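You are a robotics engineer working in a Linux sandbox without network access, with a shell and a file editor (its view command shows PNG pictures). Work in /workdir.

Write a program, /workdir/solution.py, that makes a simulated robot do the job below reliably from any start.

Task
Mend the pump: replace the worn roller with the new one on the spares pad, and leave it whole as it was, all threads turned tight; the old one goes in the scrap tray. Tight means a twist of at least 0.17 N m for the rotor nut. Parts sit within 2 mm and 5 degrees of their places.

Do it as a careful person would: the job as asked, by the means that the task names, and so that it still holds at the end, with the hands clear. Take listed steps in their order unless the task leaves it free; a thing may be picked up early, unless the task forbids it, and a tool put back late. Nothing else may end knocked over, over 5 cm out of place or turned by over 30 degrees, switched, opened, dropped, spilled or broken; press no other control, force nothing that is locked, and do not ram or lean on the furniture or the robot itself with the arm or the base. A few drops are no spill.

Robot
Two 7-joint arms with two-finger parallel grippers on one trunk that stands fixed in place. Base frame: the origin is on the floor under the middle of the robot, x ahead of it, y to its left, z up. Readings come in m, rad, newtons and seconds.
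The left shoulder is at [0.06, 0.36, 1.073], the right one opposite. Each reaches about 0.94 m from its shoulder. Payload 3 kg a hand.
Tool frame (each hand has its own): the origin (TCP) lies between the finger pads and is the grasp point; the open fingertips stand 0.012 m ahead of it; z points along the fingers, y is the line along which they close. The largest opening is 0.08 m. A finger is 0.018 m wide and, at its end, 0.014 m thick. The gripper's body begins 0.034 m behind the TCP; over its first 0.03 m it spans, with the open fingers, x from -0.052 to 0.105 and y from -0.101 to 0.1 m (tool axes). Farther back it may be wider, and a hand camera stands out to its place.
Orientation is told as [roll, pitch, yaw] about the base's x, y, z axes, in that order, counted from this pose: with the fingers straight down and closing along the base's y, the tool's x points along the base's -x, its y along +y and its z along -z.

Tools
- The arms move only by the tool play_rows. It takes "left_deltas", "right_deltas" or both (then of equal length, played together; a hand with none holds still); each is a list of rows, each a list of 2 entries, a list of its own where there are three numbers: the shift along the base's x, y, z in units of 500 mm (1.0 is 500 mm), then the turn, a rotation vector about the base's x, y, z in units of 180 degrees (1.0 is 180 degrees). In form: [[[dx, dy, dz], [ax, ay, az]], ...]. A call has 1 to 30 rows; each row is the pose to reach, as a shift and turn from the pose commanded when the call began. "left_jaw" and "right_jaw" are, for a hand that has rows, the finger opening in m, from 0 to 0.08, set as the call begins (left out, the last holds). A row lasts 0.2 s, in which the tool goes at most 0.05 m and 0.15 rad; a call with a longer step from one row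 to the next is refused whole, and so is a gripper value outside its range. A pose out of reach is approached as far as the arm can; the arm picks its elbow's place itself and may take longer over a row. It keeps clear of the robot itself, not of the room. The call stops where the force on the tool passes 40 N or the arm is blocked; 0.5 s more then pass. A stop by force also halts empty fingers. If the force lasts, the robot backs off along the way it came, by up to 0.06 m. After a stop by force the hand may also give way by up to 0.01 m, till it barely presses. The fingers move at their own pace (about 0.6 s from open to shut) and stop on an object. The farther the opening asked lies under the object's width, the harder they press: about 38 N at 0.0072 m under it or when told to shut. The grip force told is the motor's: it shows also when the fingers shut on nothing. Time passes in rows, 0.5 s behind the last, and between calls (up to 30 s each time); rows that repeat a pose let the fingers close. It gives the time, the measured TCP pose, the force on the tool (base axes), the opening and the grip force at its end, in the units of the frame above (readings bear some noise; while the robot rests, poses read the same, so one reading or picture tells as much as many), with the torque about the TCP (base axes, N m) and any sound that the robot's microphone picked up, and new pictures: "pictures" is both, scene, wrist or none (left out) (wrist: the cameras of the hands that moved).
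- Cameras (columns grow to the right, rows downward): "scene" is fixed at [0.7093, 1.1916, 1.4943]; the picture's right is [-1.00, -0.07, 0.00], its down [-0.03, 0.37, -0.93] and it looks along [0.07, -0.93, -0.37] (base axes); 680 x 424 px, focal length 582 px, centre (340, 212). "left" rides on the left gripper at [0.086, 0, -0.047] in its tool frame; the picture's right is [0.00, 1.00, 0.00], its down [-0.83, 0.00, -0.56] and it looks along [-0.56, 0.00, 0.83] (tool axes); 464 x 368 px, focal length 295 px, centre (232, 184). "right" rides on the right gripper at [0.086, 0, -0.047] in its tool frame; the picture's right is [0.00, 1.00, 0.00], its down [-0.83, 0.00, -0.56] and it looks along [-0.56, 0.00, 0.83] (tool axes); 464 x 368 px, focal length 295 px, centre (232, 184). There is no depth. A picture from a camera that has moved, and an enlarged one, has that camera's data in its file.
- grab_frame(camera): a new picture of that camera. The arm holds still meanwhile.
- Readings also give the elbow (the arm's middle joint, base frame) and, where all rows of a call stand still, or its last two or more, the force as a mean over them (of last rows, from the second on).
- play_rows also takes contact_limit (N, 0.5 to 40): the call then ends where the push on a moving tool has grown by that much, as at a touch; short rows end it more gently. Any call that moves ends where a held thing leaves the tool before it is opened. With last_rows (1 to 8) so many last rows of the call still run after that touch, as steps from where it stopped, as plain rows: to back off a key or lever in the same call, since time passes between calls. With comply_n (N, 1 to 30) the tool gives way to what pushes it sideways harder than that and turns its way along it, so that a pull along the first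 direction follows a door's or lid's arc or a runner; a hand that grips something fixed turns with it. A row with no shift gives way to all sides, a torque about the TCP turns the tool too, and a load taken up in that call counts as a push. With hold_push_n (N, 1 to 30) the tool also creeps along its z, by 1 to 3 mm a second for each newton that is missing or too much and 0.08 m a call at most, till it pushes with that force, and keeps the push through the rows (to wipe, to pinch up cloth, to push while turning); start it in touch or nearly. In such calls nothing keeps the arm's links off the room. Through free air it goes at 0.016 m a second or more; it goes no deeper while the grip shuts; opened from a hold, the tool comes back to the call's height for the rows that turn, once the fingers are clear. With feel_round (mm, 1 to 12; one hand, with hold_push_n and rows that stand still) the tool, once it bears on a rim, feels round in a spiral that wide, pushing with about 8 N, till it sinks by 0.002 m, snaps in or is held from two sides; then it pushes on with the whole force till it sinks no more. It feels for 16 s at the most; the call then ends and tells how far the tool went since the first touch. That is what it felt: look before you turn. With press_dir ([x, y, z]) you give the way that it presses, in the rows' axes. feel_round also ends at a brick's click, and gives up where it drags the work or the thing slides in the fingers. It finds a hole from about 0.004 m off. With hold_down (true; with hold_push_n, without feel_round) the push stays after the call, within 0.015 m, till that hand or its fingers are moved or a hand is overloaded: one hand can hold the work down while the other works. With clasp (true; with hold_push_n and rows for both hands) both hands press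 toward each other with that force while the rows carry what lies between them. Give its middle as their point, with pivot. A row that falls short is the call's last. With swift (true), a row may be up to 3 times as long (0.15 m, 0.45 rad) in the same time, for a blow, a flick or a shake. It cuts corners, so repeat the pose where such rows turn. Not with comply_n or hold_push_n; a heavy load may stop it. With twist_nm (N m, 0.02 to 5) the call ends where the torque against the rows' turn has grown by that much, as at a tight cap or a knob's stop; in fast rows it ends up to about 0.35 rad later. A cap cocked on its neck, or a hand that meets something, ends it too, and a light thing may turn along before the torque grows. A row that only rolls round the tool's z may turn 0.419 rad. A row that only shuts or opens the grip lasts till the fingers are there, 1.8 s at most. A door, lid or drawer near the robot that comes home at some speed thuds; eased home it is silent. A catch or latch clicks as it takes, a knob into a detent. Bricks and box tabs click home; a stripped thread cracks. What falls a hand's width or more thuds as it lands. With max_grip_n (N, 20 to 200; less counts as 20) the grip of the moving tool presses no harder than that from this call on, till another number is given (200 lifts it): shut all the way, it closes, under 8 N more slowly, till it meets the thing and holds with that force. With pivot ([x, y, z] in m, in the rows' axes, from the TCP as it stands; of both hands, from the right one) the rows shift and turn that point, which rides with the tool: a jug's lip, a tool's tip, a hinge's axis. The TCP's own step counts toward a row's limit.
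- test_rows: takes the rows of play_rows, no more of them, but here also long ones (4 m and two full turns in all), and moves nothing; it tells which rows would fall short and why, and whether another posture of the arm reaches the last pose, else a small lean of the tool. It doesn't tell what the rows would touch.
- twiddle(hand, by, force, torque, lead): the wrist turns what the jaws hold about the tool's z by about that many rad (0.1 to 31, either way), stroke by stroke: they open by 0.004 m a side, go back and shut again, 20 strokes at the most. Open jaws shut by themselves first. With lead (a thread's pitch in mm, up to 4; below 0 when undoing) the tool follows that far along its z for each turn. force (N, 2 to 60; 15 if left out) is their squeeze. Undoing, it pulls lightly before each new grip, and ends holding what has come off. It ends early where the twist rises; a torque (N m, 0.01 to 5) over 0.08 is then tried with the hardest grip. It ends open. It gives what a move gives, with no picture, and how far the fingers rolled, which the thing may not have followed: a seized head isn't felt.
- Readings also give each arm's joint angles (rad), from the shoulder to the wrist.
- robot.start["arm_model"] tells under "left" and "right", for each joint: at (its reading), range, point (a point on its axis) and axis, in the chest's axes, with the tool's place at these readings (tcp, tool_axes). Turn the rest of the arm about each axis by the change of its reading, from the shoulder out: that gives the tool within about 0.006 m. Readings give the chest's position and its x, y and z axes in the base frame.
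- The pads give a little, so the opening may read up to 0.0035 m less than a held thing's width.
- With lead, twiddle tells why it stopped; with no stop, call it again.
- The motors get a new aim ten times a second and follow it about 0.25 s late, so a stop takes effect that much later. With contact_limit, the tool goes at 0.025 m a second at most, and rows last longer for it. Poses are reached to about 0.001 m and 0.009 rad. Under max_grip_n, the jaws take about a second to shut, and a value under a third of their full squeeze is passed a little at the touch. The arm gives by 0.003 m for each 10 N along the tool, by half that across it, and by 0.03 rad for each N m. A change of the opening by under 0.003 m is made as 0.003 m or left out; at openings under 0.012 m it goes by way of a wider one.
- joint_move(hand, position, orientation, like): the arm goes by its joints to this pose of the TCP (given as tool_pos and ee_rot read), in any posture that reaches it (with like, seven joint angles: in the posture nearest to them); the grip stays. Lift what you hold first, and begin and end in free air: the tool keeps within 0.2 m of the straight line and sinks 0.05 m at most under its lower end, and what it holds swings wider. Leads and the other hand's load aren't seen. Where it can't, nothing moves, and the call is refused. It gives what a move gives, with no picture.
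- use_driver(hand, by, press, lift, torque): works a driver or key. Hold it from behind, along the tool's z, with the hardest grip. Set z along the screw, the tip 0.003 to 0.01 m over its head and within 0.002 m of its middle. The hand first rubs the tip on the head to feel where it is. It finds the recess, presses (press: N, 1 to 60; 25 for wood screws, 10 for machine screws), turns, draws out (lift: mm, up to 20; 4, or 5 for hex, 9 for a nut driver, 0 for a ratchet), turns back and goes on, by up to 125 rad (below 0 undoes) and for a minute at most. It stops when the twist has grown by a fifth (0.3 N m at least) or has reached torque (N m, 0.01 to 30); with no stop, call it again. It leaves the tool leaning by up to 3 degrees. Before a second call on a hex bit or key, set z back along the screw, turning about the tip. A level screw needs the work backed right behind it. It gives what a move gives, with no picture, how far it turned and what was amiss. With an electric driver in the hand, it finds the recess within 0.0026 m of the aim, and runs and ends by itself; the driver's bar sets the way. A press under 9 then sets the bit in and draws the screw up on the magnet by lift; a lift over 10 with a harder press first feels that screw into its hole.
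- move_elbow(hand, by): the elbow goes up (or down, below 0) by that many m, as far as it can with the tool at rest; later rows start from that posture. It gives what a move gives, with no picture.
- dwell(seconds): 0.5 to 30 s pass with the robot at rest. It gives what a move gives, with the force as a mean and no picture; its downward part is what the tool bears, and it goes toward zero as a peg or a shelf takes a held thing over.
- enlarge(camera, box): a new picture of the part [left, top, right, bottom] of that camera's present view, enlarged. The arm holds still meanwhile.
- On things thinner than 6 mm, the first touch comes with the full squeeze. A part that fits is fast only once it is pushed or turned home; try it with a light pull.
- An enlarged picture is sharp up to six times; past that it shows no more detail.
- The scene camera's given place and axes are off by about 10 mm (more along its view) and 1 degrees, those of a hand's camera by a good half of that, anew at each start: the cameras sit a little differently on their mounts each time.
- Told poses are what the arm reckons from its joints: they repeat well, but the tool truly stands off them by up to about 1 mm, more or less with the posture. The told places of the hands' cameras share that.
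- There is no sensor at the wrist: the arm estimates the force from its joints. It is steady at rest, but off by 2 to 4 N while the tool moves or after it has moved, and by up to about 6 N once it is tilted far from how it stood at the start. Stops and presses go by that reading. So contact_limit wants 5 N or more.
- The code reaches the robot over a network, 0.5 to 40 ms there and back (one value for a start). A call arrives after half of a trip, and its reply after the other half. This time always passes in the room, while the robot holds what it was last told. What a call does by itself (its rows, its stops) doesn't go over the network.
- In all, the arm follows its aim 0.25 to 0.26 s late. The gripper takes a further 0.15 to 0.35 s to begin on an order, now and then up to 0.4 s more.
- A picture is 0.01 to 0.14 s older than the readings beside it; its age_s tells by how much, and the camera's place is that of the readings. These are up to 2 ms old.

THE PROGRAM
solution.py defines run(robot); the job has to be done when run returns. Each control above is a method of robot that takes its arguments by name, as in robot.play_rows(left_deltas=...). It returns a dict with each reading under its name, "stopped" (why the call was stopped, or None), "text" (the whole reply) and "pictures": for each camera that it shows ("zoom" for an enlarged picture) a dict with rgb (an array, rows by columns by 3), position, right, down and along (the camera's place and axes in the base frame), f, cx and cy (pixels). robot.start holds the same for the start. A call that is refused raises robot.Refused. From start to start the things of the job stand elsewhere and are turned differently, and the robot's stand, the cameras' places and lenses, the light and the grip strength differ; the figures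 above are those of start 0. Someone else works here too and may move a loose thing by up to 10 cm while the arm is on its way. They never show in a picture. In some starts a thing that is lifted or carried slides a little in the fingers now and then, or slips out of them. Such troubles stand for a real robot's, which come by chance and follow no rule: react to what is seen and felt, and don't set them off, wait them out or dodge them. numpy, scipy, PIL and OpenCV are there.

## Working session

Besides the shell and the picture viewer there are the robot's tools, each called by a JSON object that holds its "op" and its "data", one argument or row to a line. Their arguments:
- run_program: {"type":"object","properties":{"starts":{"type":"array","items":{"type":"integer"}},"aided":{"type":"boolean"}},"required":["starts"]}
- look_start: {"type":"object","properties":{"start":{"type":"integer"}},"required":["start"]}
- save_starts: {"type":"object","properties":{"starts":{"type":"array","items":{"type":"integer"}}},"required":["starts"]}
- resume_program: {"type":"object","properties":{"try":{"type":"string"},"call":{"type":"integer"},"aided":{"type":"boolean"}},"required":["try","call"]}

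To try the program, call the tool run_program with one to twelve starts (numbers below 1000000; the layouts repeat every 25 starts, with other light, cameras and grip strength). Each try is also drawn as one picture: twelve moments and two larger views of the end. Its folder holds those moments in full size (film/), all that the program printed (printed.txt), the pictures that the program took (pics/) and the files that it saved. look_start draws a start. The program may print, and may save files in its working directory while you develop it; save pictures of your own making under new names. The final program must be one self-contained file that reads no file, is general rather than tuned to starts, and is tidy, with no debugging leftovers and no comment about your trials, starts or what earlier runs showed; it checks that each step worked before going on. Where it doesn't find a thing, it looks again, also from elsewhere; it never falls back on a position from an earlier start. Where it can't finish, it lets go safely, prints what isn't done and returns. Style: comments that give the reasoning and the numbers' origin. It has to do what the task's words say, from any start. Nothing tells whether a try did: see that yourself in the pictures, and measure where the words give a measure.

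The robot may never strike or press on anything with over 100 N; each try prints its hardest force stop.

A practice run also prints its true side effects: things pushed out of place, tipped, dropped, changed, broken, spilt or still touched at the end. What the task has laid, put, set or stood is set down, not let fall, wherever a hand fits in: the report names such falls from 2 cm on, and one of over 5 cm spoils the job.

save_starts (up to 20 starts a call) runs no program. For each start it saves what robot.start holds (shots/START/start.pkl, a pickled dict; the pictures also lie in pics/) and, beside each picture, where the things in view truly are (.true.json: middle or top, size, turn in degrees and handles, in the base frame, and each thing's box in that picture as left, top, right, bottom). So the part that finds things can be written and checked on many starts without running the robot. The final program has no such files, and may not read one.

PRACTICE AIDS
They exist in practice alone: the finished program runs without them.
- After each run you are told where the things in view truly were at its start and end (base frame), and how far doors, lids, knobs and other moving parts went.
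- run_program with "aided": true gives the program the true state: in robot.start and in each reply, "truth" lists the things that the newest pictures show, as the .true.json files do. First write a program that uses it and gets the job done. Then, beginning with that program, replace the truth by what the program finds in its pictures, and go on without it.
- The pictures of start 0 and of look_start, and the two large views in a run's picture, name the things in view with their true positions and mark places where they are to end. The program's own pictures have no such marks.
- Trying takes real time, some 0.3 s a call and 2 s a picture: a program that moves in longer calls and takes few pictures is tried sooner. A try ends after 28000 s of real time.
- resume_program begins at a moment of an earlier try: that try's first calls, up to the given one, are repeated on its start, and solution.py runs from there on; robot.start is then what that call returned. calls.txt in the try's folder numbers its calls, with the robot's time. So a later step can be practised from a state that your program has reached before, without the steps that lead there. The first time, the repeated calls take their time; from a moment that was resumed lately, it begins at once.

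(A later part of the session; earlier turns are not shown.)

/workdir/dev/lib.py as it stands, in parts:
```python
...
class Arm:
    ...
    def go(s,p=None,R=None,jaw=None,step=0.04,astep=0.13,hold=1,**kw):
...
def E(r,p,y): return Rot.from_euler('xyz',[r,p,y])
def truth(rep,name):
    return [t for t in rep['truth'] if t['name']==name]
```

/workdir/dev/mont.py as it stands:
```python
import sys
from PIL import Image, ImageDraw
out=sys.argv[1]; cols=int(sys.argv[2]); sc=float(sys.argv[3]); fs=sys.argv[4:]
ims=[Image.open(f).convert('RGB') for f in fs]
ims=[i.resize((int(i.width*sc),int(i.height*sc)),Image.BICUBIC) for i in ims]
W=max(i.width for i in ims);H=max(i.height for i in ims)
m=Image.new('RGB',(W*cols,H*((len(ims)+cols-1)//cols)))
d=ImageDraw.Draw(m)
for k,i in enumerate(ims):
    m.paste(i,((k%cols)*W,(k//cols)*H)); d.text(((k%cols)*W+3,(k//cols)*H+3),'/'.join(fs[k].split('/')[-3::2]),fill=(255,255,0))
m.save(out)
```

View /workdir/dev/m.png

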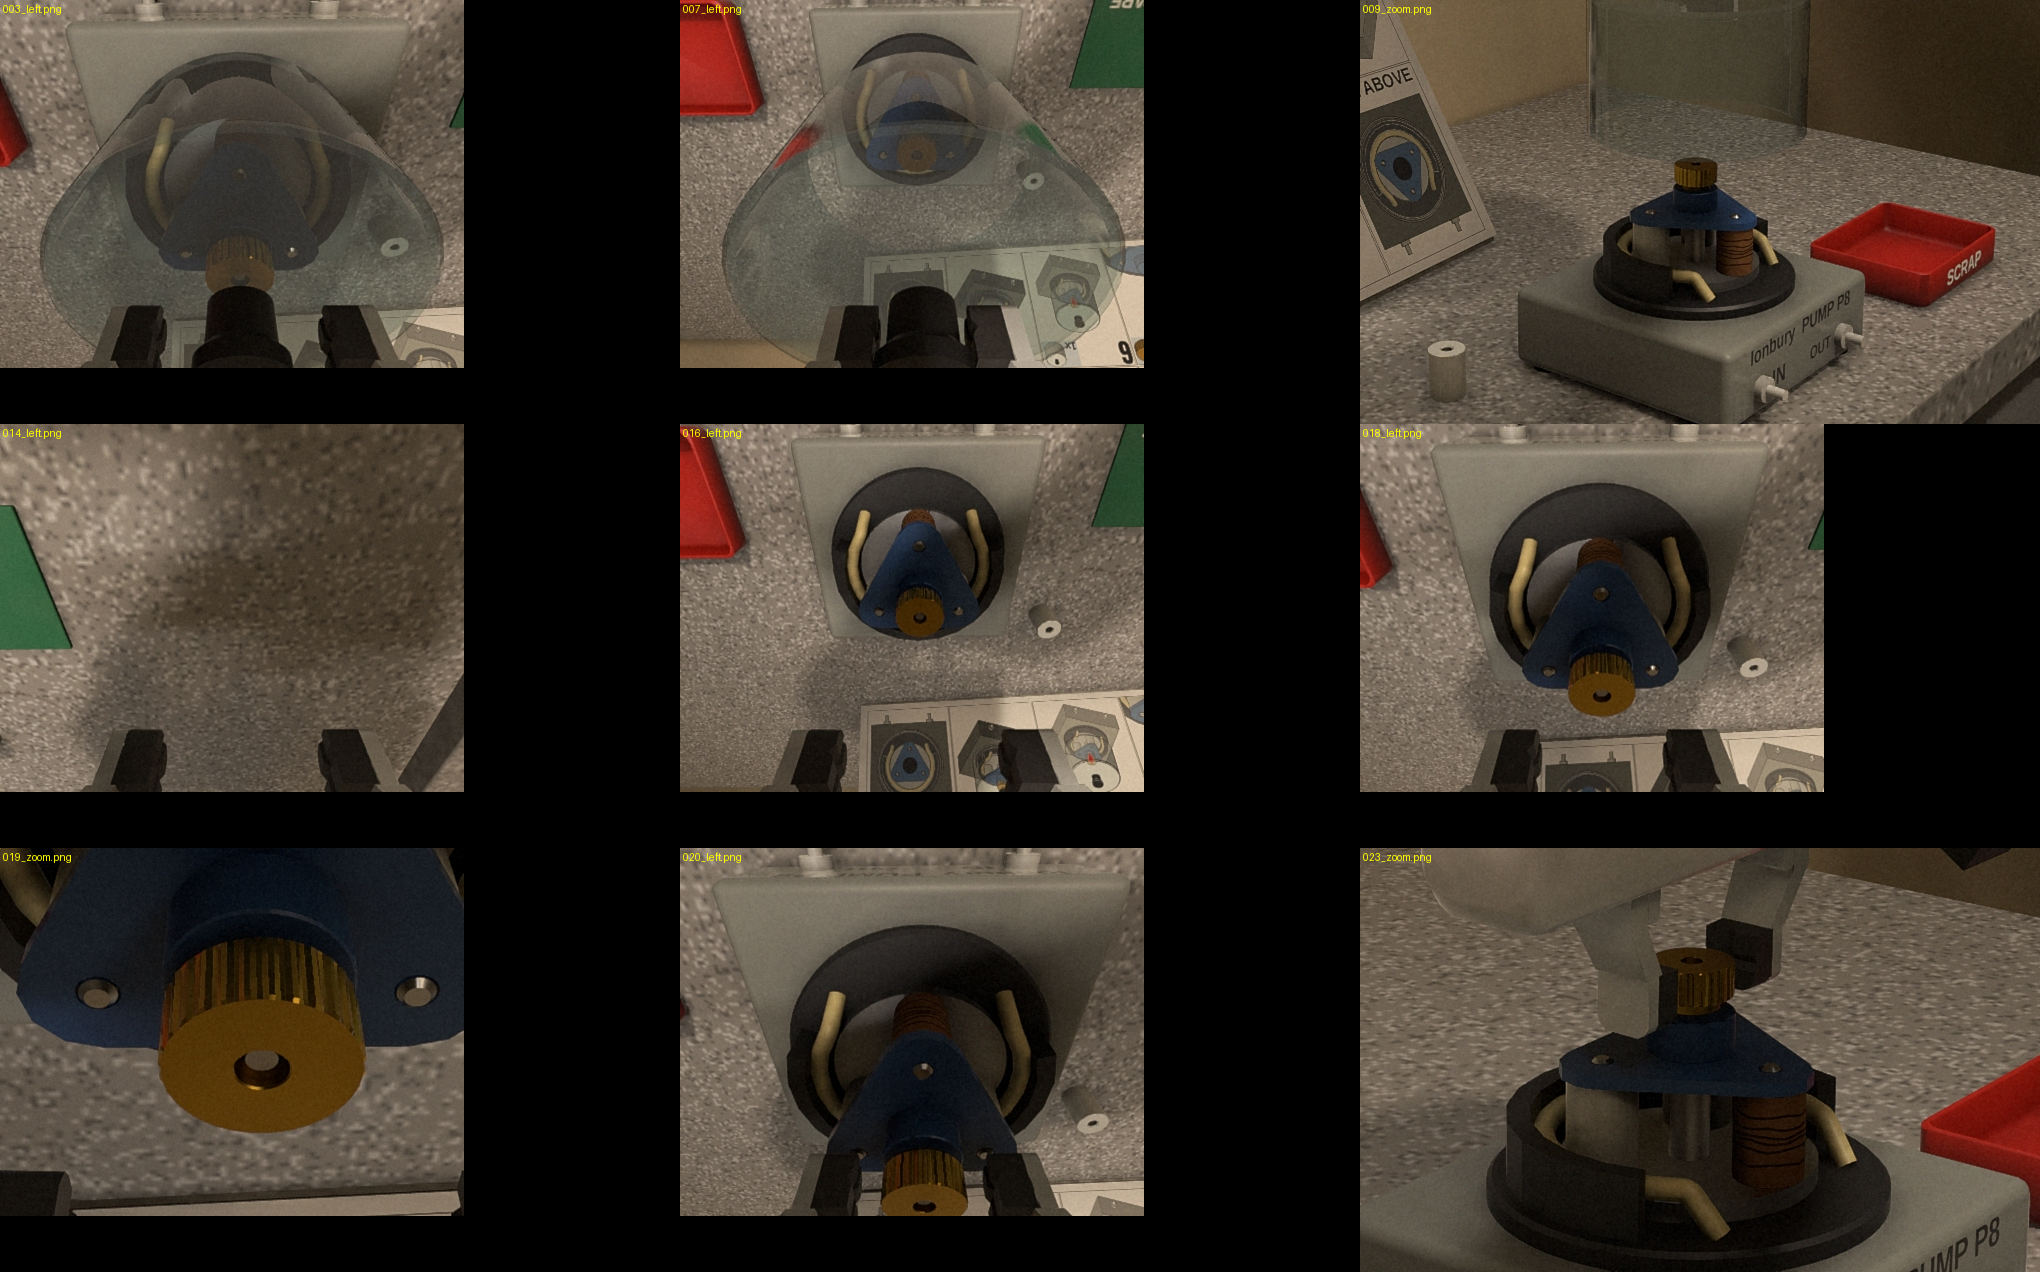

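View /workdir/runs/004_start3/film.png

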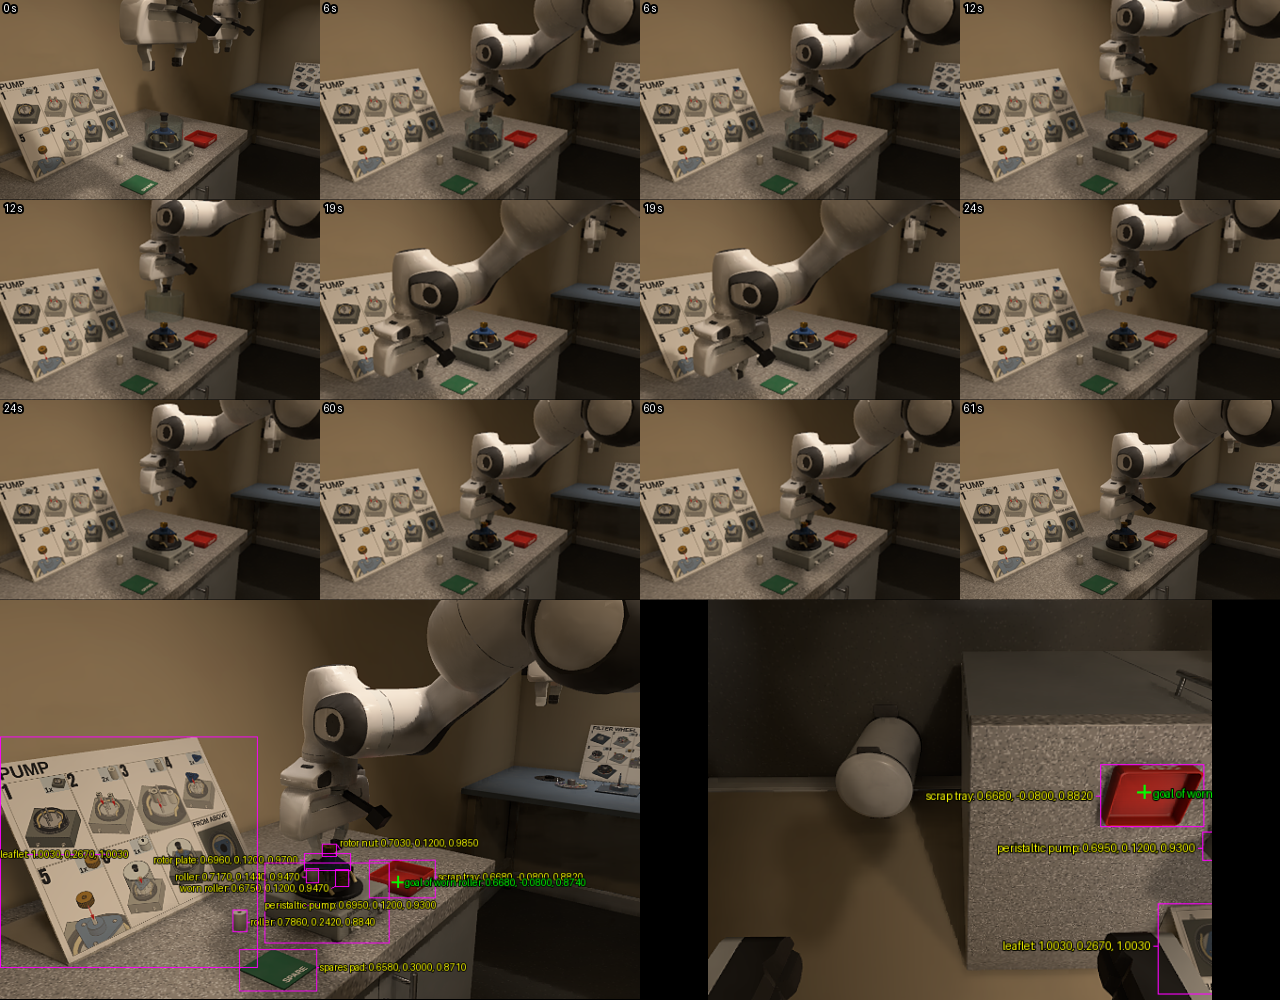

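```bash
cd /workdir; cat > dev/e3.py <<'EOF'
def brief(r):
    print('   ',[l for l in r['text'].split('\n') if not l.startswith(('right','chest','left_joint','left_elbow','left joints'))], r['stopped'])
def run(robot):
    L=Arm(robot,'left'); 
    brief(robot.start)
    r=robot.grab_frame(camera='left'); print(truth(r,'pump guard'))
    x,y=L.p[:2]
    for z in [0.970,0.967,0.965,0.963,0.961,0.959,0.957,0.955]:
        r=L.go([x,y,z],pictures='wrist'); brief(r); print(truth(r,'pump guard'))
EOF
cat dev/lib.py dev/e3.py > solution.py
```

```text
(no output)
```

{"op": "resume_program", "data": {
  "try": "004_start3",
  "call": 9,
  "aided": true
}}

```text
start 3: the program ran to its end; ended at 23 s after 9 calls; force stops 0; side effects: pp guard on the floor; picture: runs/005_start3/film.png
truly, at the start (base frame, m): roller middle [0.717, 0.144, 0.947], turned -90.0 degrees; roller middle [0.717, 0.096, 0.947], turned -90.0 degrees; roller middle [0.786, 0.242, 0.884], turned 120.0 degrees; rotor plate middle [0.696, 0.12, 0.969], turned -90.0 degrees; rotor nut middle [0.703, 0.12, 0.984], turned -90.0 degrees; pump guard middle [0.703, 0.12, 0.972], turned -90.0 degrees; worn roller middle [0.675, 0.12, 0.947], turned -90.0 degrees; scrap top [0.668, -0.08, 0.874], turned -90.0 degrees; scrap tray middle [0.668, -0.08, 0.882], turned -90.0 degrees; spares pad middle [0.658, 0.3, 0.871], turned -90.0 degrees; peristaltic pump middle [0.695, 0.12, 0.93], turned -90.0 degrees
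truly, at the end (base frame, m): roller middle [0.717, 0.144, 0.947], turned -90.0 degrees; roller middle [0.786, 0.242, 0.884], turned 120.0 degrees; rotor plate middle [0.696, 0.12, 0.969], turned -90.0 degrees; rotor nut middle [0.703, 0.12, 0.984], turned -90.0 degrees; worn roller middle [0.675, 0.12, 0.947], turned -90.0 degrees; scrap top [0.668, -0.08, 0.874], turned -90.0 degrees; spares pad middle [0.658, 0.3, 0.871], turned -90.0 degrees; peristaltic pump middle [0.695, 0.12, 0.93], turned -90.0 degrees; leaflet middle [1.003, 0.267, 1.003], turned -85.0 degrees
ft_wrist_force: [0.4, -1.4, -1.1]', 'left_torque: [0.2, -0.04, -0.04]', 'left_finger_gap: 0.0', 'left_finger_force: 28.6'] None
[{'name': 'pump guard', 'centre': [-0.068, 0.538, 0.056], 'size': [0.126, 0.126, 0.104], 'yaw': 47.0, 'tilt': 151, 'foot_top_z': [-0.028, 0.139]}]
    ['t: 18.6', 'left_tool_pos: [0.6728, 0.4296, 0.9647]', 'left_ee_rot: [-0.002, 0.0, 0.0]', 'left_wrist_force: [0.6, -0.9, -1.4]', 'left_torque: [0.12, -0.04, -0.12]', 'left_finger_gap: 0.0', 'left_finger_force: 27.6'] None
[{'name': 'pump guard', 'centre': [-0.016, 0.544, 0.053], 'size': [0.126, 0.126, 0.104], 'yaw': 73.0, 'tilt': 156, 'foot_top_z': [-0.02, 0.127]}]
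    ['t: 19.6', 'left_tool_pos: [0.6728, 0.4298, 0.963]', 'left_ee_rot: [-0.002, 0.0, 0.0]', 'left_wrist_force: [0.5, -0.6, -0.9]', 'left_torque: [0.01, -0.21, -0.19]', 'left_finger_gap: 0.0', 'left_finger_force: 27.8'] None
[{'name': 'pump guard', 'centre': [-0.017, 0.54, 0.053], 'size': [0.126, 0.126, 0.104], 'yaw': 74.0, 'tilt': 155, 'foot_top_z': [-0.025, 0.131]}]
    ['t: 20.5', 'left_tool_pos: [0.6729, 0.4297, 0.9611]', 'left_ee_rot: [-0.002, 0.0, 0.0]', 'left_wrist_force: [0.9, -0.4, -0.6]', 'left_torque: [0.04, -0.16, -0.02]', 'left_finger_gap: 0.0', 'left_finger_force: 27.9'] None
[{'name': 'pump guard', 'centre': [-0.017, 0.54, 0.053], 'size': [0.126, 0.126, 0.104], 'yaw': 74.0, 'tilt': 155, 'foot_top_z': [-0.025, 0.131]}]
    ['t: 21.4', 'left_tool_pos: [0.6731, 0.4298, 0.9591]', 'left_ee_rot: [-0.002, 0.0, 0.0]', 'left_wrist_force: [1.0, -0.2, -1.0]', 'left_torque: [0.07, -0.2, 0.06]', 'left_finger_gap: 0.0', 'left_finger_force: 27.7'] None
[{'name': 'pump guard', 'centre': [-0.017, 0.54, 0.053], 'size': [0.126, 0.126, 0.104], 'yaw': 74.0, 'tilt': 155, 'foot_top_z': [-0.025, 0.131]}]
    ['t: 22.4', 'left_tool_pos: [0.6729, 0.4296, 0.957]', 'left_ee_rot: [-0.002, 0.0, 0.0]', 'left_wrist_force: [0.8, -0.3, -1.3]', 'left_torque: [0.06, -0.17, 0.2]', 'left_finger_gap: 0.0', 'left_finger_force: 28.3'] None
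[{'name': 'pump guard', 'centre': [-0.017, 0.54, 0.053], 'size': [0.126, 0.126, 0.104], 'yaw': 74.0, 'tilt': 155, 'foot_top_z': [-0.025, 0.131]}]
    ['t: 23.3', 'left_tool_pos: [0.6729, 0.4294, 0.9549]', 'left_ee_rot: [-0.002, 0.0, 0.0]', 'left_wrist_force: [0.8, -0.9, -1.4]', 'left_torque: [0.07, -0.17, 0.14]', 'left_finger_gap: 0.0', 'left_finger_force: 27.7'] None
[{'name': 'pump guard', 'centre': [-0.017, 0.54, 0.053], 'size': [0.126, 0.126, 0.104], 'yaw': 74.0, 'tilt': 155, 'foot_top_z': [-0.025, 0.131]}]
```

```bash
cd /workdir/runs/005_start3; head -c 1500 printed.txt; cat > /workdir/dev/e3.py <<'EOF'
def brief(r):
    print('   ',[l for l in r['text'].split('\n') if not l.startswith(('right','chest','left_joint','left_elbow','left joints'))], r['stopped'])
def run(robot):
    L=Arm(robot,'left'); 
    brief(robot.start)
    r=robot.grab_frame(camera='left'); print(truth(r,'pump guard'))
    x,y=L.p[:2]
    for i in range(5):
        r=L.go([x-0.006*(i+1),y+0.062*(i+1),1.11],step=0.03,pictures='wrist'); brief(r); print(truth(r,'pump guard'))
EOF
cd /workdir; cat dev/lib.py dev/e3.py > solution.py
```

```text
    ['t: 15.8', 'left_tool_pos: [0.6728, 0.4297, 1.0068]', 'left_ee_rot: [-0.002, 0.0, 0.0]', 'left_wrist_force: [0.3, 0.2, -0.8]', 'left_torque: [-0.01, -0.06, -0.15]', 'left_finger_gap: 0.0', 'left_finger_force: 27.7', 'heard: thud', 'stopped in row 4 (left hand): the held thing left the tool; the commanded pose is now the measured one'] stopped in row 4 (left hand): the held thing left the tool; the commanded pose is now the measured one
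[{'name': 'pump guard', 'centre': [0.349, 0.455, 0.388], 'size': [0.126, 0.126, 0.104], 'yaw': -78.0, 'tilt': 80, 'foot_top_z': [0.303, 0.472]}]
    ['t: 16.8', 'left_tool_pos: [0.6727, 0.4296, 0.9698]', 'left_ee_rot: [-0.002, 0.0, 0.0]', 'left_wrist_force: [0.0, -1.1, -1.6]', 'left_torque: [0.12, 0.02, -0.16]', 'left_finger_gap: 0.0', 'left_finger_force: 28.3', 'heard: thud, thud, thud'] None
[{'name': 'pump guard', 'centre': [-0.155, 0.492, 0.076], 'size': [0.126, 0.126, 0.104], 'yaw': -100.0, 'tilt': 72, 'foot_top_z': [-0.024, 0.176]}]
    ['t: 17.7', 'left_tool_pos: [0.6729, 0.43, 0.9667]', 'left_ee_rot: [-0.002, 0.0, 0.0]', 'left_wrist_force: [0.4, -1.4, -1.1]', 'left_torque: [0.2, -0.04, -0.04]', 'left_finger_gap: 0.0', 'left_finger_force: 28.6'] None
[{'name': 'pump guard', 'centre': [-0.068, 0.538, 0.056], 'size': [0.126, 0.126, 0.104], 'yaw': 47.0, 'tilt': 151, 'foot_top_z': [-0.028, 0.139]}]
    ['t: 18.6', 'left_tool_pos: [0.6728, 0.4296, 0.9647]', 'left_ee_rot: [-0.002, 0.0, 0.0]', 'left_wrist_force: [0.6, -0.9, -1.4]', 'left_t
```

```bash
cat > /workdir/dev/e3.py <<'EOF'
def brief(r):
    print('   ',[l for l in r['text'].split('\n') if not l.startswith(('right','chest','left_joint','left_elbow','left joints'))], r['stopped'])
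def run(robot):
    L=Arm(robot,'left'); 
    brief(robot.start)
    r=robot.grab_frame(camera='left'); print(truth(r,'pump guard'))
    x,y=L.p[:2]
    for z in [1.08,1.05,1.02,0.99,0.975]:
        r=L.go([x,y,z],step=0.03,hold=0,pictures='wrist'); brief(r); print(truth(r,'pump guard'))
EOF
cd /workdir; cat dev/lib.py dev/e3.py > solution.py
```

```text
(no output)
```

{"op": "resume_program", "data": {
  "try": "004_start3",
  "call": 8,
  "aided": true
}}

```text
start 3: the program ran to its end; ended at 19 s after 6 calls; force stops 0; side effects: pp guard is still touched; picture: runs/006_start3/film.png
truly, at the start (base frame, m): roller middle [0.717, 0.144, 0.947], turned -90.0 degrees; roller middle [0.717, 0.096, 0.947], turned -90.0 degrees; roller middle [0.786, 0.242, 0.884], turned 120.0 degrees; rotor plate middle [0.696, 0.12, 0.969], turned -90.0 degrees; rotor nut middle [0.703, 0.12, 0.984], turned -90.0 degrees; pump guard middle [0.703, 0.12, 0.972], turned -90.0 degrees; worn roller middle [0.675, 0.12, 0.947], turned -90.0 degrees; scrap top [0.668, -0.08, 0.874], turned -90.0 degrees; scrap tray middle [0.668, -0.08, 0.882], turned -90.0 degrees; spares pad middle [0.658, 0.3, 0.871], turned -90.0 degrees; peristaltic pump middle [0.695, 0.12, 0.93], turned -90.0 degrees
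truly, at the end (base frame, m): roller middle [0.717, 0.144, 0.947], turned -90.0 degrees; roller middle [0.786, 0.242, 0.884], turned 120.0 degrees; rotor plate middle [0.696, 0.12, 0.969], turned -90.0 degrees; rotor nut middle [0.703, 0.12, 0.984], turned -90.0 degrees; pump guard middle [0.672, 0.43, 0.922], turned -90.0 degrees; worn roller middle [0.675, 0.12, 0.947], turned -90.0 degrees; scrap top [0.668, -0.08, 0.874], turned -90.0 degrees; spares pad middle [0.658, 0.3, 0.871], turned -90.0 degrees; peristaltic pump middle [0.695, 0.12, 0.93], turned -90.0 degrees; leaflet middle [1.003, 0.267, 1.003], turned -85.0 degrees
6, 1.1096]', 'left_ee_rot: [-0.002, 0.0, 0.0]', 'left_wrist_force: [1.2, -0.3, -4.0]', 'left_torque: [-0.18, -0.15, 0.03]', 'left_finger_gap: 0.0276', 'left_finger_force: 35.7'] None
[{'name': 'pump guard', 'centre': [0.673, 0.431, 1.065], 'size': [0.126, 0.126, 0.104], 'yaw': -90.0, 'tilt': 0, 'foot_top_z': [1.013, 1.117]}]
    ['t: 15.2', 'left_tool_pos: [0.6729, 0.4301, 1.0813]', 'left_ee_rot: [-0.002, -0.002, 0.0]', 'left_wrist_force: [0.4, -0.6, -2.4]', 'left_torque: [-0.07, -0.06, -0.07]', 'left_finger_gap: 0.0276', 'left_finger_force: 36.3'] None
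[{'name': 'pump guard', 'centre': [0.673, 0.43, 1.037], 'size': [0.126, 0.126, 0.104], 'yaw': -90.0, 'tilt': 0, 'foot_top_z': [0.985, 1.089]}]
STOP stopped in row 2 (left hand): the held thing left the tool; the commanded pose is now the measured one
    ['t: 16.2', 'left_tool_pos: [0.6733, 0.4305, 1.0504]', 'left_ee_rot: [-0.002, 0.0, 0.0]', 'left_wrist_force: [0.2, -0.5, -1.1]', 'left_torque: [0.26, -0.23, -0.05]', 'left_finger_gap: 0.0', 'left_finger_force: 28.6', 'heard: thud', 'stopped in row 2 (left hand): the held thing left the tool; the commanded pose is now the measured one'] stopped in row 2 (left hand): the held thing left the tool; the commanded pose is now the measured one
[{'name': 'pump guard', 'centre': [0.672, 0.43, 0.923], 'size': [0.126, 0.126, 0.104], 'yaw': -90.0, 'tilt': 0, 'foot_top_z': [0.871, 0.975]}]
    ['t: 17.1', 'left_tool_pos: [0.6729, 0.43, 1.0203]', 'left_ee_rot: [-0.002, 0.0, 0.0]', 'left_wrist_force: [1.0, -0.1, -2.4]', 'left_torque: [-0.13, 0.17, 0.05]', 'left_finger_gap: 0.0', 'left_finger_force: 27.6'] None
[{'name': 'pump guard', 'centre': [0.672, 0.43, 0.922], 'size': [0.126, 0.126, 0.104], 'yaw': -90.0, 'tilt': 0, 'foot_top_z': [0.87, 0.974]}]
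    ['t: 18.0', 'left_tool_pos: [0.6729, 0.4303, 0.9897]', 'left_ee_rot: [-0.002, 0.0, 0.0]', 'left_wrist_force: [0.6, 0.6, -0.5]', 'left_torque: [-0.15, 0.04, 0.17]', 'left_finger_gap: 0.0', 'left_finger_force: 27.8'] None
[{'name': 'pump guard', 'centre': [0.672, 0.43, 0.922], 'size': [0.126, 0.126, 0.104], 'yaw': -90.0, 'tilt': 0, 'foot_top_z': [0.87, 0.974]}]
    ['t: 18.8', 'left_tool_pos: [0.6733, 0.4301, 0.9856]', 'left_ee_rot: [-0.002, -0.004, 0.0]', 'left_wrist_force: [-4.8, 0.0, 18.1]', 'left_torque: [-0.18, 0.34, 0.26]', 'left_finger_gap: 0.0', 'left_finger_force: 28.2'] None
[{'name': 'pump guard', 'centre': [0.672, 0.43, 0.922], 'size': [0.126, 0.126, 0.104], 'yaw': -90.0, 'tilt': 0, 'foot_top_z': [0.87, 0.974]}]
```

```bash
cd /workdir/runs/006_start3; cat printed.txt; cd pics; python3 /workdir/dev/mont.py /workdir/dev/m.png 3 1.0 $(ls 0*left.png | tail -6)
```

```text
    ['t: 14.5', 'left_tool_pos: [0.673, 0.4306, 1.1096]', 'left_ee_rot: [-0.002, 0.0, 0.0]', 'left_wrist_force: [1.2, -0.3, -4.0]', 'left_torque: [-0.18, -0.15, 0.03]', 'left_finger_gap: 0.0276', 'left_finger_force: 35.7'] None
[{'name': 'pump guard', 'centre': [0.673, 0.431, 1.065], 'size': [0.126, 0.126, 0.104], 'yaw': -90.0, 'tilt': 0, 'foot_top_z': [1.013, 1.117]}]
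    ['t: 15.2', 'left_tool_pos: [0.6729, 0.4301, 1.0813]', 'left_ee_rot: [-0.002, -0.002, 0.0]', 'left_wrist_force: [0.4, -0.6, -2.4]', 'left_torque: [-0.07, -0.06, -0.07]', 'left_finger_gap: 0.0276', 'left_finger_force: 36.3'] None
[{'name': 'pump guard', 'centre': [0.673, 0.43, 1.037], 'size': [0.126, 0.126, 0.104], 'yaw': -90.0, 'tilt': 0, 'foot_top_z': [0.985, 1.089]}]
STOP stopped in row 2 (left hand): the held thing left the tool; the commanded pose is now the measured one
    ['t: 16.2', 'left_tool_pos: [0.6733, 0.4305, 1.0504]', 'left_ee_rot: [-0.002, 0.0, 0.0]', 'left_wrist_force: [0.2, -0.5, -1.1]', 'left_torque: [0.26, -0.23, -0.05]', 'left_finger_gap: 0.0', 'left_finger_force: 28.6', 'heard: thud', 'stopped in row 2 (left hand): the held thing left the tool; the commanded pose is now the measured one'] stopped in row 2 (left hand): the held thing left the tool; the commanded pose is now the measured one
[{'name': 'pump guard', 'centre': [0.672, 0.43, 0.923], 'size': [0.126, 0.126, 0.104], 'yaw': -90.0, 'tilt': 0, 'foot_top_z': [0.871, 0.975]}]
    ['t: 17.1', 'left_tool_pos: [0.6729, 0.43, 1.0203]', 'left_ee_rot: [-0.002, 0.0, 0.0]', 'left_wrist_force: [1.0, -0.1, -2.4]', 'left_torque: [-0.13, 0.17, 0.05]', 'left_finger_gap: 0.0', 'left_finger_force: 27.6'] None
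[{'name': 'pump guard', 'centre': [0.672, 0.43, 0.922], 'size': [0.126, 0.126, 0.104], 'yaw': -90.0, 'tilt': 0, 'foot_top_z': [0.87, 0.974]}]
    ['t: 18.0', 'left_tool_pos: [0.6729, 0.4303, 0.9897]', 'left_ee_rot: [-0.002, 0.0, 0.0]', 'left_wrist_force: [0.6, 0.6, -0.5]', 'left_torque: [-0.15, 0.04, 0.17]', 'left_finger_gap: 0.0', 'left_finger_force: 27.8'] None
[{'name': 'pump guard', 'centre': [0.672, 0.43, 0.922], 'size': [0.126, 0.126, 0.104], 'yaw': -90.0, 'tilt': 0, 'foot_top_z': [0.87, 0.974]}]
    ['t: 18.8', 'left_tool_pos: [0.6733, 0.4301, 0.9856]', 'left_ee_rot: [-0.002, -0.004, 0.0]', 'left_wrist_force: [-4.8, 0.0, 18.1]', 'left_torque: [-0.18, 0.34, 0.26]', 'left_finger_gap: 0.0', 'left_finger_force: 28.2'] None
[{'name': 'pump guard', 'centre': [0.672, 0.43, 0.922], 'size': [0.126, 0.126, 0.104], 'yaw': -90.0, 'tilt': 0, 'foot_top_z': [0.87, 0.974]}]
```

View /workdir/dev/m.png

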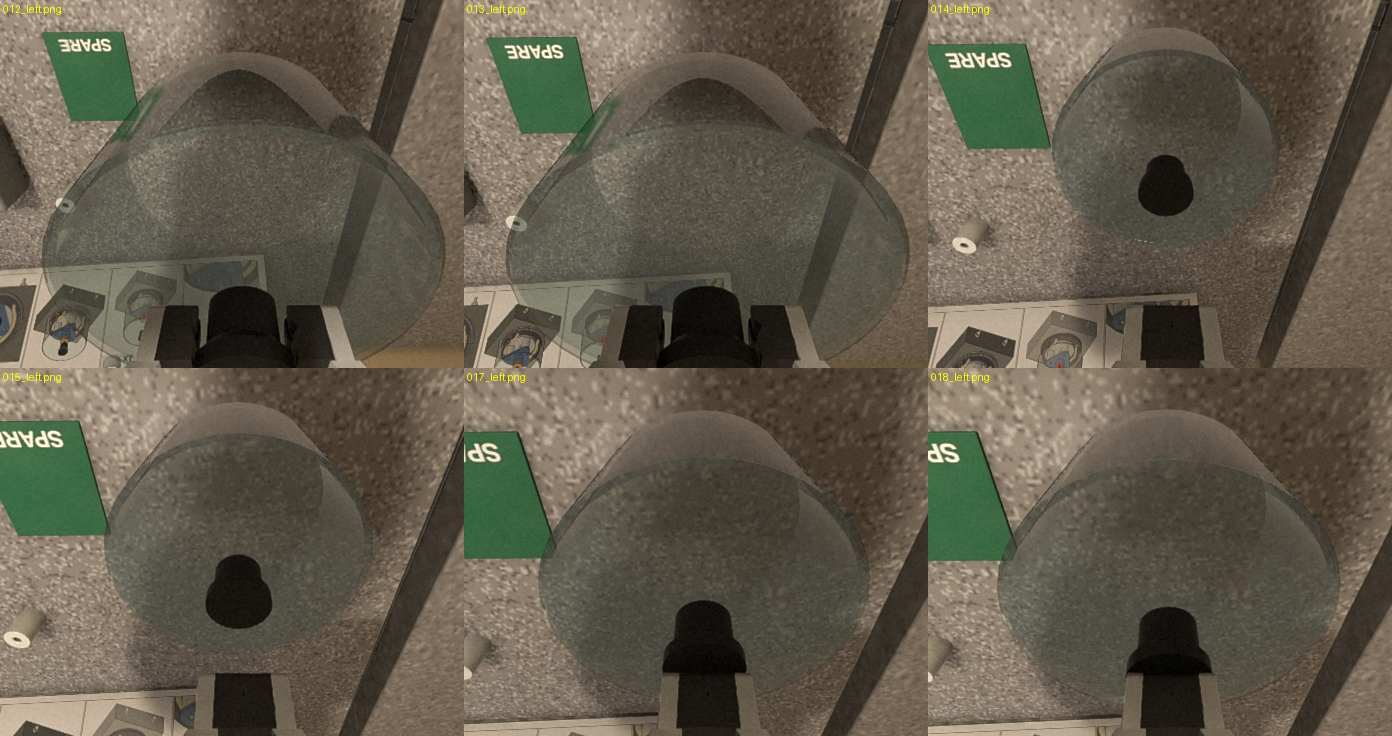

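```bash
cat > /workdir/dev/e3.py <<'EOF'
import time
def brief(r):
    print('   ',[l for l in r['text'].split('\n') if not l.startswith(('right','chest','left_joint','left_elbow'))], r['stopped'])
def run(robot):
    L=Arm(robot,'left'); 
    for i in range(4):
        t0=time.time()
        r=robot.twiddle(hand='left',by=-25,force=20,torque=0.5,lead=-1.0); brief(r); print('real',time.time()-t0)
        z=robot.enlarge(camera='scene',box=[310,230,390,310]); print(truth(z,'rotor nut'))
        if r['left_finger_gap']<0.027: break
EOF
cd /workdir; cat dev/lib.py dev/e3.py > solution.py
```

```text
(no output)
```

{"op": "resume_program", "data": {
  "try": "004_start3",
  "call": 17,
  "aided": true
}}

```text
start 3: the program ran to its end; ended at 215 s after 6 calls; force stops 0; side effects: pp nut is still touched; picture: runs/007_start3/film.png
truly, at the start (base frame, m): roller middle [0.717, 0.144, 0.947], turned -90.0 degrees; roller middle [0.717, 0.096, 0.947], turned -90.0 degrees; roller middle [0.786, 0.242, 0.884], turned 120.0 degrees; rotor plate middle [0.696, 0.12, 0.969], turned -90.0 degrees; rotor nut middle [0.703, 0.12, 0.984], turned -90.0 degrees; pump guard middle [0.703, 0.12, 0.972], turned -90.0 degrees; worn roller middle [0.675, 0.12, 0.947], turned -90.0 degrees; scrap top [0.668, -0.08, 0.874], turned -90.0 degrees; scrap tray middle [0.668, -0.08, 0.882], turned -90.0 degrees; spares pad middle [0.658, 0.3, 0.871], turned -90.0 degrees; peristaltic pump middle [0.695, 0.12, 0.93], turned -90.0 degrees
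truly, at the end (base frame, m): roller middle [0.717, 0.144, 0.947], turned -90.0 degrees; roller middle [0.717, 0.096, 0.947], turned -90.0 degrees; roller middle [0.786, 0.242, 0.884], turned 120.0 degrees; rotor plate middle [0.696, 0.12, 0.97], turned -90.0 degrees; rotor nut middle [0.703, 0.12, 0.995], turned -12.0 degrees; pump guard middle [0.673, 0.43, 0.922], turned -90.0 degrees; worn roller middle [0.675, 0.12, 0.947], turned -90.0 degrees; scrap top [0.668, -0.08, 0.874], turned -90.0 degrees; peristaltic pump middle [0.695, 0.12, 0.93], turned -90.0 degrees; spares pad middle [0.658, 0.3, 0.871], turned -90.0 degrees; scrap tray middle [0.668, -0.08, 0.882], turned -90.0 degrees; leaflet middle [1.003, 0.267, 1.003], turned -85.0 degrees
    ['t: 122.0', 'left_tool_pos: [0.703, 0.12, 1.0039]', 'left_ee_rot: [0.002, 0.002, 1.409]', 'left_wrist_force: [0.2, 0.3, -0.4]', 'left_mean force: [0.2, 0.09, -0.5]', 'left_torque: [-0.07, 0.03, -0.16]', 'left_finger_gap: 0.038', 'left_finger_force: 0.1', 'fingers rolled: -13.963', 'strokes: 5'] None
real 66.07409381866455
[{'name': 'rotor nut', 'centre': [0.703, 0.12, 0.988], 'size': [0.025, 0.025, 0.014], 'yaw': -11.0, 'tilt': 0, 'foot_top_z': [0.981, 0.995]}]
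    ['t: 197.8', 'left_tool_pos: [0.7029, 0.1197, 1.0053]', 'left_ee_rot: [-0.001, -0.002, 1.412]', 'left_wrist_force: [0.1, -0.1, -1.5]', 'left_mean force: [0.07, 0.0, -1.59]', 'left_torque: [0.01, -0.22, -0.26]', 'left_finger_gap: 0.038', 'left_finger_force: 0.1', 'fingers rolled: -15.708', 'strokes: 6'] None
real 68.22688555717468
[{'name': 'rotor nut', 'centre': [0.703, 0.12, 0.99], 'size': [0.025, 0.025, 0.014], 'yaw': 169.0, 'tilt': 0, 'foot_top_z': [0.983, 0.997]}]
    ['t: 215.5', 'left_tool_pos: [0.7026, 0.1194, 1.0107]', 'left_ee_rot: [0.003, -0.002, 1.411]', 'left_wrist_force: [-0.2, 0.4, -2.0]', 'left_torque: [-0.03, -0.04, -0.23]', 'left_finger_gap: 0.024', 'left_finger_force: 17.5', 'fingers rolled: -3.142', 'strokes: 2', 'stopped: it has come off its thread and is still held'] it has come off its thread and is still held
real 18.23171830177307
[{'name': 'rotor nut', 'centre': [0.703, 0.12, 0.995], 'size': [0.025, 0.025, 0.014], 'yaw': -12.0, 'tilt': 0, 'foot_top_z': [0.988, 1.002]}]
```

```bash
cd /workdir/runs/007_start3; cat printed.txt; cd pics; python3 /workdir/dev/mont.py /workdir/dev/m.png 3 1.0 $(ls 0*zoom.png | tail -3)
```

```text
    ['t: 122.0', 'left_tool_pos: [0.703, 0.12, 1.0039]', 'left_ee_rot: [0.002, 0.002, 1.409]', 'left_wrist_force: [0.2, 0.3, -0.4]', 'left_mean force: [0.2, 0.09, -0.5]', 'left_torque: [-0.07, 0.03, -0.16]', 'left_finger_gap: 0.038', 'left_finger_force: 0.1', 'fingers rolled: -13.963', 'strokes: 5'] None
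real 66.07409381866455
[{'name': 'rotor nut', 'centre': [0.703, 0.12, 0.988], 'size': [0.025, 0.025, 0.014], 'yaw': -11.0, 'tilt': 0, 'foot_top_z': [0.981, 0.995]}]
    ['t: 197.8', 'left_tool_pos: [0.7029, 0.1197, 1.0053]', 'left_ee_rot: [-0.001, -0.002, 1.412]', 'left_wrist_force: [0.1, -0.1, -1.5]', 'left_mean force: [0.07, 0.0, -1.59]', 'left_torque: [0.01, -0.22, -0.26]', 'left_finger_gap: 0.038', 'left_finger_force: 0.1', 'fingers rolled: -15.708', 'strokes: 6'] None
real 68.22688555717468
[{'name': 'rotor nut', 'centre': [0.703, 0.12, 0.99], 'size': [0.025, 0.025, 0.014], 'yaw': 169.0, 'tilt': 0, 'foot_top_z': [0.983, 0.997]}]
    ['t: 215.5', 'left_tool_pos: [0.7026, 0.1194, 1.0107]', 'left_ee_rot: [0.003, -0.002, 1.411]', 'left_wrist_force: [-0.2, 0.4, -2.0]', 'left_torque: [-0.03, -0.04, -0.23]', 'left_finger_gap: 0.024', 'left_finger_force: 17.5', 'fingers rolled: -3.142', 'strokes: 2', 'stopped: it has come off its thread and is still held'] it has come off its thread and is still held
real 18.23171830177307
[{'name': 'rotor nut', 'centre': [0.703, 0.12, 0.995], 'size': [0.025, 0.025, 0.014], 'yaw': -12.0, 'tilt': 0, 'foot_top_z': [0.988, 1.002]}]
```

```bash
cat > /workdir/dev/e3.py <<'EOF'
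import time
def brief(r):
    print('   ',[l for l in r['text'].split('\n') if not l.startswith(('right','chest','left_joint','left_elbow','left joints'))], r['stopped'])
def tr(r,*names):
    for n in names: print('      ',[(t['name'],t['centre'],t['yaw'],t['tilt'],t['foot_top_z']) for t in truth(r,n)])
def run(robot):
    L=Arm(robot,'left'); x,y=0.703,0.12
    r=L.go([x,y,1.03],step=0.01); 
    r=L.go([x,y,1.03],E(0,0,0),pictures='wrist'); brief(r); tr(r,'rotor nut')
    off=1.03-truth(r,'rotor nut')[0]['foot_top_z'][0]
    L.go([x-0.11,y+0.12,1.03]); L.go([x-0.11,y+0.12,0.87+off+0.005]); r=L.go([x-0.11,y+0.12,0.87+off-0.001],step=0.002); brief(r)
    L.go(jaw=0.04,hold=2); L.go([x-0.11,y+0.12,1.03]); L.go([x,y,1.02],pictures='wrist')
    robot.enlarge(camera='left',box=[172,200,292,320])
    r=L.go([x,y,0.9795],step=0.01); brief(r)
    r=L.go(jaw=0.019,hold=4,pictures='wrist'); brief(r)
    robot.enlarge(camera='scene',box=[310,230,390,310])
    r=L.go([x,y,0.99],step=0.003); brief(r)
    r=L.go([x,y,1.02],step=0.01,pictures='wrist'); brief(r); tr(r,'rotor plate')
    robot.enlarge(camera='scene',box=[310,220,390,310])
    L.go([x-0.03,y+0.18,1.02]); L.go([x-0.03,y+0.18,0.90]); r=L.go([x-0.03,y+0.18,0.891],step=0.002); brief(r)
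    L.go(jaw=0.034,hold=2); L.go([x-0.03,y+0.18,1.03]); r=L.go([x,y,1.03],pictures='wrist'); tr(r,'rotor plate')
    robot.enlarge(camera='left',box=[172,110,292,290])
    L.go([x-0.028,y,1.0],pictures='wrist')
    r=L.go([x-0.028,y,0.96],step=0.01); brief(r)
    r=L.go(jaw=0.016,hold=4,pictures='wrist'); brief(r)
    robot.enlarge(camera='scene',box=[310,230,390,310])
    r=L.go([x-0.028,y,0.975],step=0.003); brief(r)
    r=L.go([x-0.028,y,1.01],step=0.01,pictures='wrist'); brief(r); tr(r,'worn roller')
    robot.enlarge(camera='left',box=[172,190,292,368])
    robot.enlarge(camera='scene',box=[310,220,390,310])
EOF
cd /workdir; cat dev/lib.py dev/e3.py > solution.py; cat runs/007_start3/calls.txt | tail -8
```

```text
16 25.4 s play_rows
17 59.2 s twiddle
18 122.0 s twiddle
19 122.0 s enlarge
20 197.8 s twiddle
21 197.8 s enlarge
22 215.5 s twiddle
23 215.5 s enlarge
```

{"op": "resume_program", "data": {
  "try": "007_start3",
  "call": 23,
  "aided": true
}}

```text
start 3: the program ran to its end; ended at 256 s after 30 calls; force stops 1, the hardest at 40 N; side effects: pp worn is still touched; picture: runs/008_start3/film.png
truly, at the start (base frame, m): roller middle [0.717, 0.144, 0.947], turned -90.0 degrees; roller middle [0.717, 0.096, 0.947], turned -90.0 degrees; roller middle [0.786, 0.242, 0.884], turned 120.0 degrees; rotor plate middle [0.696, 0.12, 0.969], turned -90.0 degrees; rotor nut middle [0.703, 0.12, 0.984], turned -90.0 degrees; pump guard middle [0.703, 0.12, 0.972], turned -90.0 degrees; worn roller middle [0.675, 0.12, 0.947], turned -90.0 degrees; scrap top [0.668, -0.08, 0.874], turned -90.0 degrees; scrap tray middle [0.668, -0.08, 0.882], turned -90.0 degrees; spares pad middle [0.658, 0.3, 0.871], turned -90.0 degrees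; peristaltic pump middle [0.695, 0.12, 0.93], turned -90.0 degrees
truly, at the end (base frame, m): roller middle [0.717, 0.144, 0.947], turned -90.0 degrees; roller middle [0.717, 0.096, 0.947], turned -90.0 degrees; roller middle [0.786, 0.242, 0.884], turned 120.0 degrees; rotor plate middle [0.669, 0.302, 0.881], turned -89.0 degrees; rotor nut middle [0.593, 0.24, 0.877], turned -93.0 degrees; pump guard middle [0.673, 0.431, 0.922], turned -89.0 degrees; worn roller middle [0.675, 0.121, 0.998], turned -90.0 degrees; scrap top [0.668, -0.08, 0.874], turned -90.0 degrees; peristaltic pump middle [0.695, 0.12, 0.93], turned -90.0 degrees; spares pad middle [0.658, 0.3, 0.871], turned -90.0 degrees; scrap tray middle [0.668, -0.08, 0.882], turned -90.0 degrees; leaflet middle [1.003, 0.267, 1.003], turned -85.0 degrees
truly, parts that move: left lab cupboard door turns from 0 (shut) to 108 (open) degrees: 0 at the start, 0 to 0 on the way, 0 at the end
t_tool_pos: [0.7028, 0.1201, 0.9791]', 'left_ee_rot: [-0.002, 0.0, 0.0]', 'left_wrist_force: [-0.3, -0.3, -0.9]', 'left_mean force: [-0.35, -0.26, -0.9]', 'left_torque: [-0.06, -0.11, 0.07]', 'left_finger_gap: 0.0252', 'left_finger_force: 35.6'] None
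    ['t: 234.2', 'left_tool_pos: [0.7023, 0.1201, 0.9899]', 'left_ee_rot: [-0.004, 0.0, 0.0]', 'left_wrist_force: [-0.3, -0.4, -1.8]', 'left_torque: [0.07, -0.11, -0.03]', 'left_finger_gap: 0.0252', 'left_finger_force: 35.4'] None
    ['t: 235.7', 'left_tool_pos: [0.7033, 0.1199, 1.0205]', 'left_ee_rot: [-0.004, 0.0, 0.0]', 'left_wrist_force: [0.5, 0.4, -1.4]', 'left_torque: [-0.21, -0.08, 0.03]', 'left_finger_gap: 0.0252', 'left_finger_force: 35.6'] None
       [('rotor plate', [0.696, 0.12, 1.011], -90.0, 0, [1.003, 1.019])]
STOP stopped in row 4 (left hand): the force on the tool passed its limit at 40 N (the readings are from after the stop); the commanded pose is now the measured one
    ['t: 242.3', 'left_tool_pos: [0.6758, 0.3016, 0.9117]', 'left_ee_rot: [0.077, -0.016, 0.023]', 'left_wrist_force: [-7.7, 1.7, 36.3]', 'left_torque: [2.33, -0.26, 0.59]', 'left_finger_gap: 0.0252', 'left_finger_force: 35.1', 'stops so far: 1, the hardest at 40 N'] None
       [('rotor plate', [0.669, 0.302, 0.881], -89.0, 0, [0.873, 0.889])]
    ['t: 250.1', 'left_tool_pos: [0.675, 0.1203, 0.9598]', 'left_ee_rot: [0.006, 0.009, 0.005]', 'left_wrist_force: [-0.4, -0.4, 0.1]', 'left_torque: [0.04, 0.06, 0.03]', 'left_finger_gap: 0.034', 'left_finger_force: 0.1', 'stops so far: 1, the hardest at 40 N'] None
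    ['t: 252.0', 'left_tool_pos: [0.6752, 0.1201, 0.9591]', 'left_ee_rot: [0.006, 0.009, 0.005]', 'left_wrist_force: [-0.6, -0.2, -0.4]', 'left_mean force: [-0.55, -0.16, -0.29]', 'left_torque: [-0.03, 0.07, 0.11]', 'left_finger_gap: 0.0204', 'left_finger_force: 28.1', 'stops so far: 1, the hardest at 40 N'] None
    ['t: 253.9', 'left_tool_pos: [0.675, 0.1199, 0.9744]', 'left_ee_rot: [0.006, 0.009, 0.005]', 'left_wrist_force: [-0.1, -0.3, -1.4]', 'left_torque: [-0.09, -0.07, -0.13]', 'left_finger_gap: 0.0204', 'left_finger_force: 27.8', 'stops so far: 1, the hardest at 40 N'] None
    ['t: 255.5', 'left_tool_pos: [0.6748, 0.1208, 1.0098]', 'left_ee_rot: [0.006, 0.009, 0.005]', 'left_wrist_force: [0.6, 0.0, -1.3]', 'left_torque: [-0.02, -0.08, -0.13]', 'left_finger_gap: 0.0204', 'left_finger_force: 28.4', 'stops so far: 1, the hardest at 40 N'] None
       [('worn roller', [0.675, 0.121, 0.998], -90.0, 0, [0.984, 1.012])]
```

```bash
cd /workdir/runs/008_start3; cat printed.txt; cd pics; python3 /workdir/dev/mont.py /workdir/dev/m.png 4 0.9 $(ls 0*.png | tail -16)
```

```text
    ['t: 219.6', 'left_tool_pos: [0.7031, 0.1196, 1.03]', 'left_ee_rot: [0.003, -0.002, 0.009]', 'left_wrist_force: [0.5, 0.0, -1.1]', 'left_torque: [-0.11, 0.08, -0.17]', 'left_finger_gap: 0.0236', 'left_finger_force: 35.1'] None
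       [('rotor nut', [0.703, 0.12, 1.015], -92.0, 0, [1.008, 1.022])]
    ['t: 224.3', 'left_tool_pos: [0.593, 0.2397, 0.8926]', 'left_ee_rot: [-0.002, 0.0, 0.0]', 'left_wrist_force: [0.3, 0.8, 2.2]', 'left_torque: [-0.02, -0.06, 0.1]', 'left_finger_gap: 0.0236', 'left_finger_force: 35.4'] None
    ['t: 230.7', 'left_tool_pos: [0.7028, 0.1201, 0.9792]', 'left_ee_rot: [-0.002, 0.0, 0.0]', 'left_wrist_force: [-0.4, -0.3, -1.1]', 'left_torque: [-0.06, -0.12, 0.06]', 'left_finger_gap: 0.0396', 'left_finger_force: 0.0'] None
    ['t: 232.6', 'left_tool_pos: [0.7028, 0.1201, 0.9791]', 'left_ee_rot: [-0.002, 0.0, 0.0]', 'left_wrist_force: [-0.3, -0.3, -0.9]', 'left_mean force: [-0.35, -0.26, -0.9]', 'left_torque: [-0.06, -0.11, 0.07]', 'left_finger_gap: 0.0252', 'left_finger_force: 35.6'] None
    ['t: 234.2', 'left_tool_pos: [0.7023, 0.1201, 0.9899]', 'left_ee_rot: [-0.004, 0.0, 0.0]', 'left_wrist_force: [-0.3, -0.4, -1.8]', 'left_torque: [0.07, -0.11, -0.03]', 'left_finger_gap: 0.0252', 'left_finger_force: 35.4'] None
    ['t: 235.7', 'left_tool_pos: [0.7033, 0.1199, 1.0205]', 'left_ee_rot: [-0.004, 0.0, 0.0]', 'left_wrist_force: [0.5, 0.4, -1.4]', 'left_torque: [-0.21, -0.08, 0.03]', 'left_finger_gap: 0.0252', 'left_finger_force: 35.6'] None
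       [('rotor plate', [0.696, 0.12, 1.011], -90.0, 0, [1.003, 1.019])]
STOP stopped in row 4 (left hand): the force on the tool passed its limit at 40 N (the readings are from after the stop); the commanded pose is now the measured one
    ['t: 242.3', 'left_tool_pos: [0.6758, 0.3016, 0.9117]', 'left_ee_rot: [0.077, -0.016, 0.023]', 'left_wrist_force: [-7.7, 1.7, 36.3]', 'left_torque: [2.33, -0.26, 0.59]', 'left_finger_gap: 0.0252', 'left_finger_force: 35.1', 'stops so far: 1, the hardest at 40 N'] None
       [('rotor plate', [0.669, 0.302, 0.881], -89.0, 0, [0.873, 0.889])]
    ['t: 250.1', 'left_tool_pos: [0.675, 0.1203, 0.9598]', 'left_ee_rot: [0.006, 0.009, 0.005]', 'left_wrist_force: [-0.4, -0.4, 0.1]', 'left_torque: [0.04, 0.06, 0.03]', 'left_finger_gap: 0.034', 'left_finger_force: 0.1', 'stops so far: 1, the hardest at 40 N'] None
    ['t: 252.0', 'left_tool_pos: [0.6752, 0.1201, 0.9591]', 'left_ee_rot: [0.006, 0.009, 0.005]', 'left_wrist_force: [-0.6, -0.2, -0.4]', 'left_mean force: [-0.55, -0.16, -0.29]', 'left_torque: [-0.03, 0.07, 0.11]', 'left_finger_gap: 0.0204', 'left_finger_force: 28.1', 'stops so far: 1, the hardest at 40 N'] None
    ['t: 253.9', 'left_tool_pos: [0.675, 0.1199, 0.9744]', 'left_ee_rot: [0.006, 0.009, 0.005]', 'left_wrist_force: [-0.1, -0.3, -1.4]', 'left_torque: [-0.09, -0.07, -0.13]', 'left_finger_gap: 0.0204', 'left_finger_force: 27.8', 'stops so far: 1, the hardest at 40 N'] None
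    ['t: 255.5', 'left_tool_pos: [0.6748, 0.1208, 1.0098]', 'left_ee_rot: [0.006, 0.009, 0.005]', 'left_wrist_force: [0.6, 0.0, -1.3]', 'left_torque: [-0.02, -0.08, -0.13]', 'left_finger_gap: 0.0204', 'left_finger_force: 28.4', 'stops so far: 1, the hardest at 40 N'] None
       [('worn roller', [0.675, 0.121, 0.998], -90.0, 0, [0.984, 1.012])]
```

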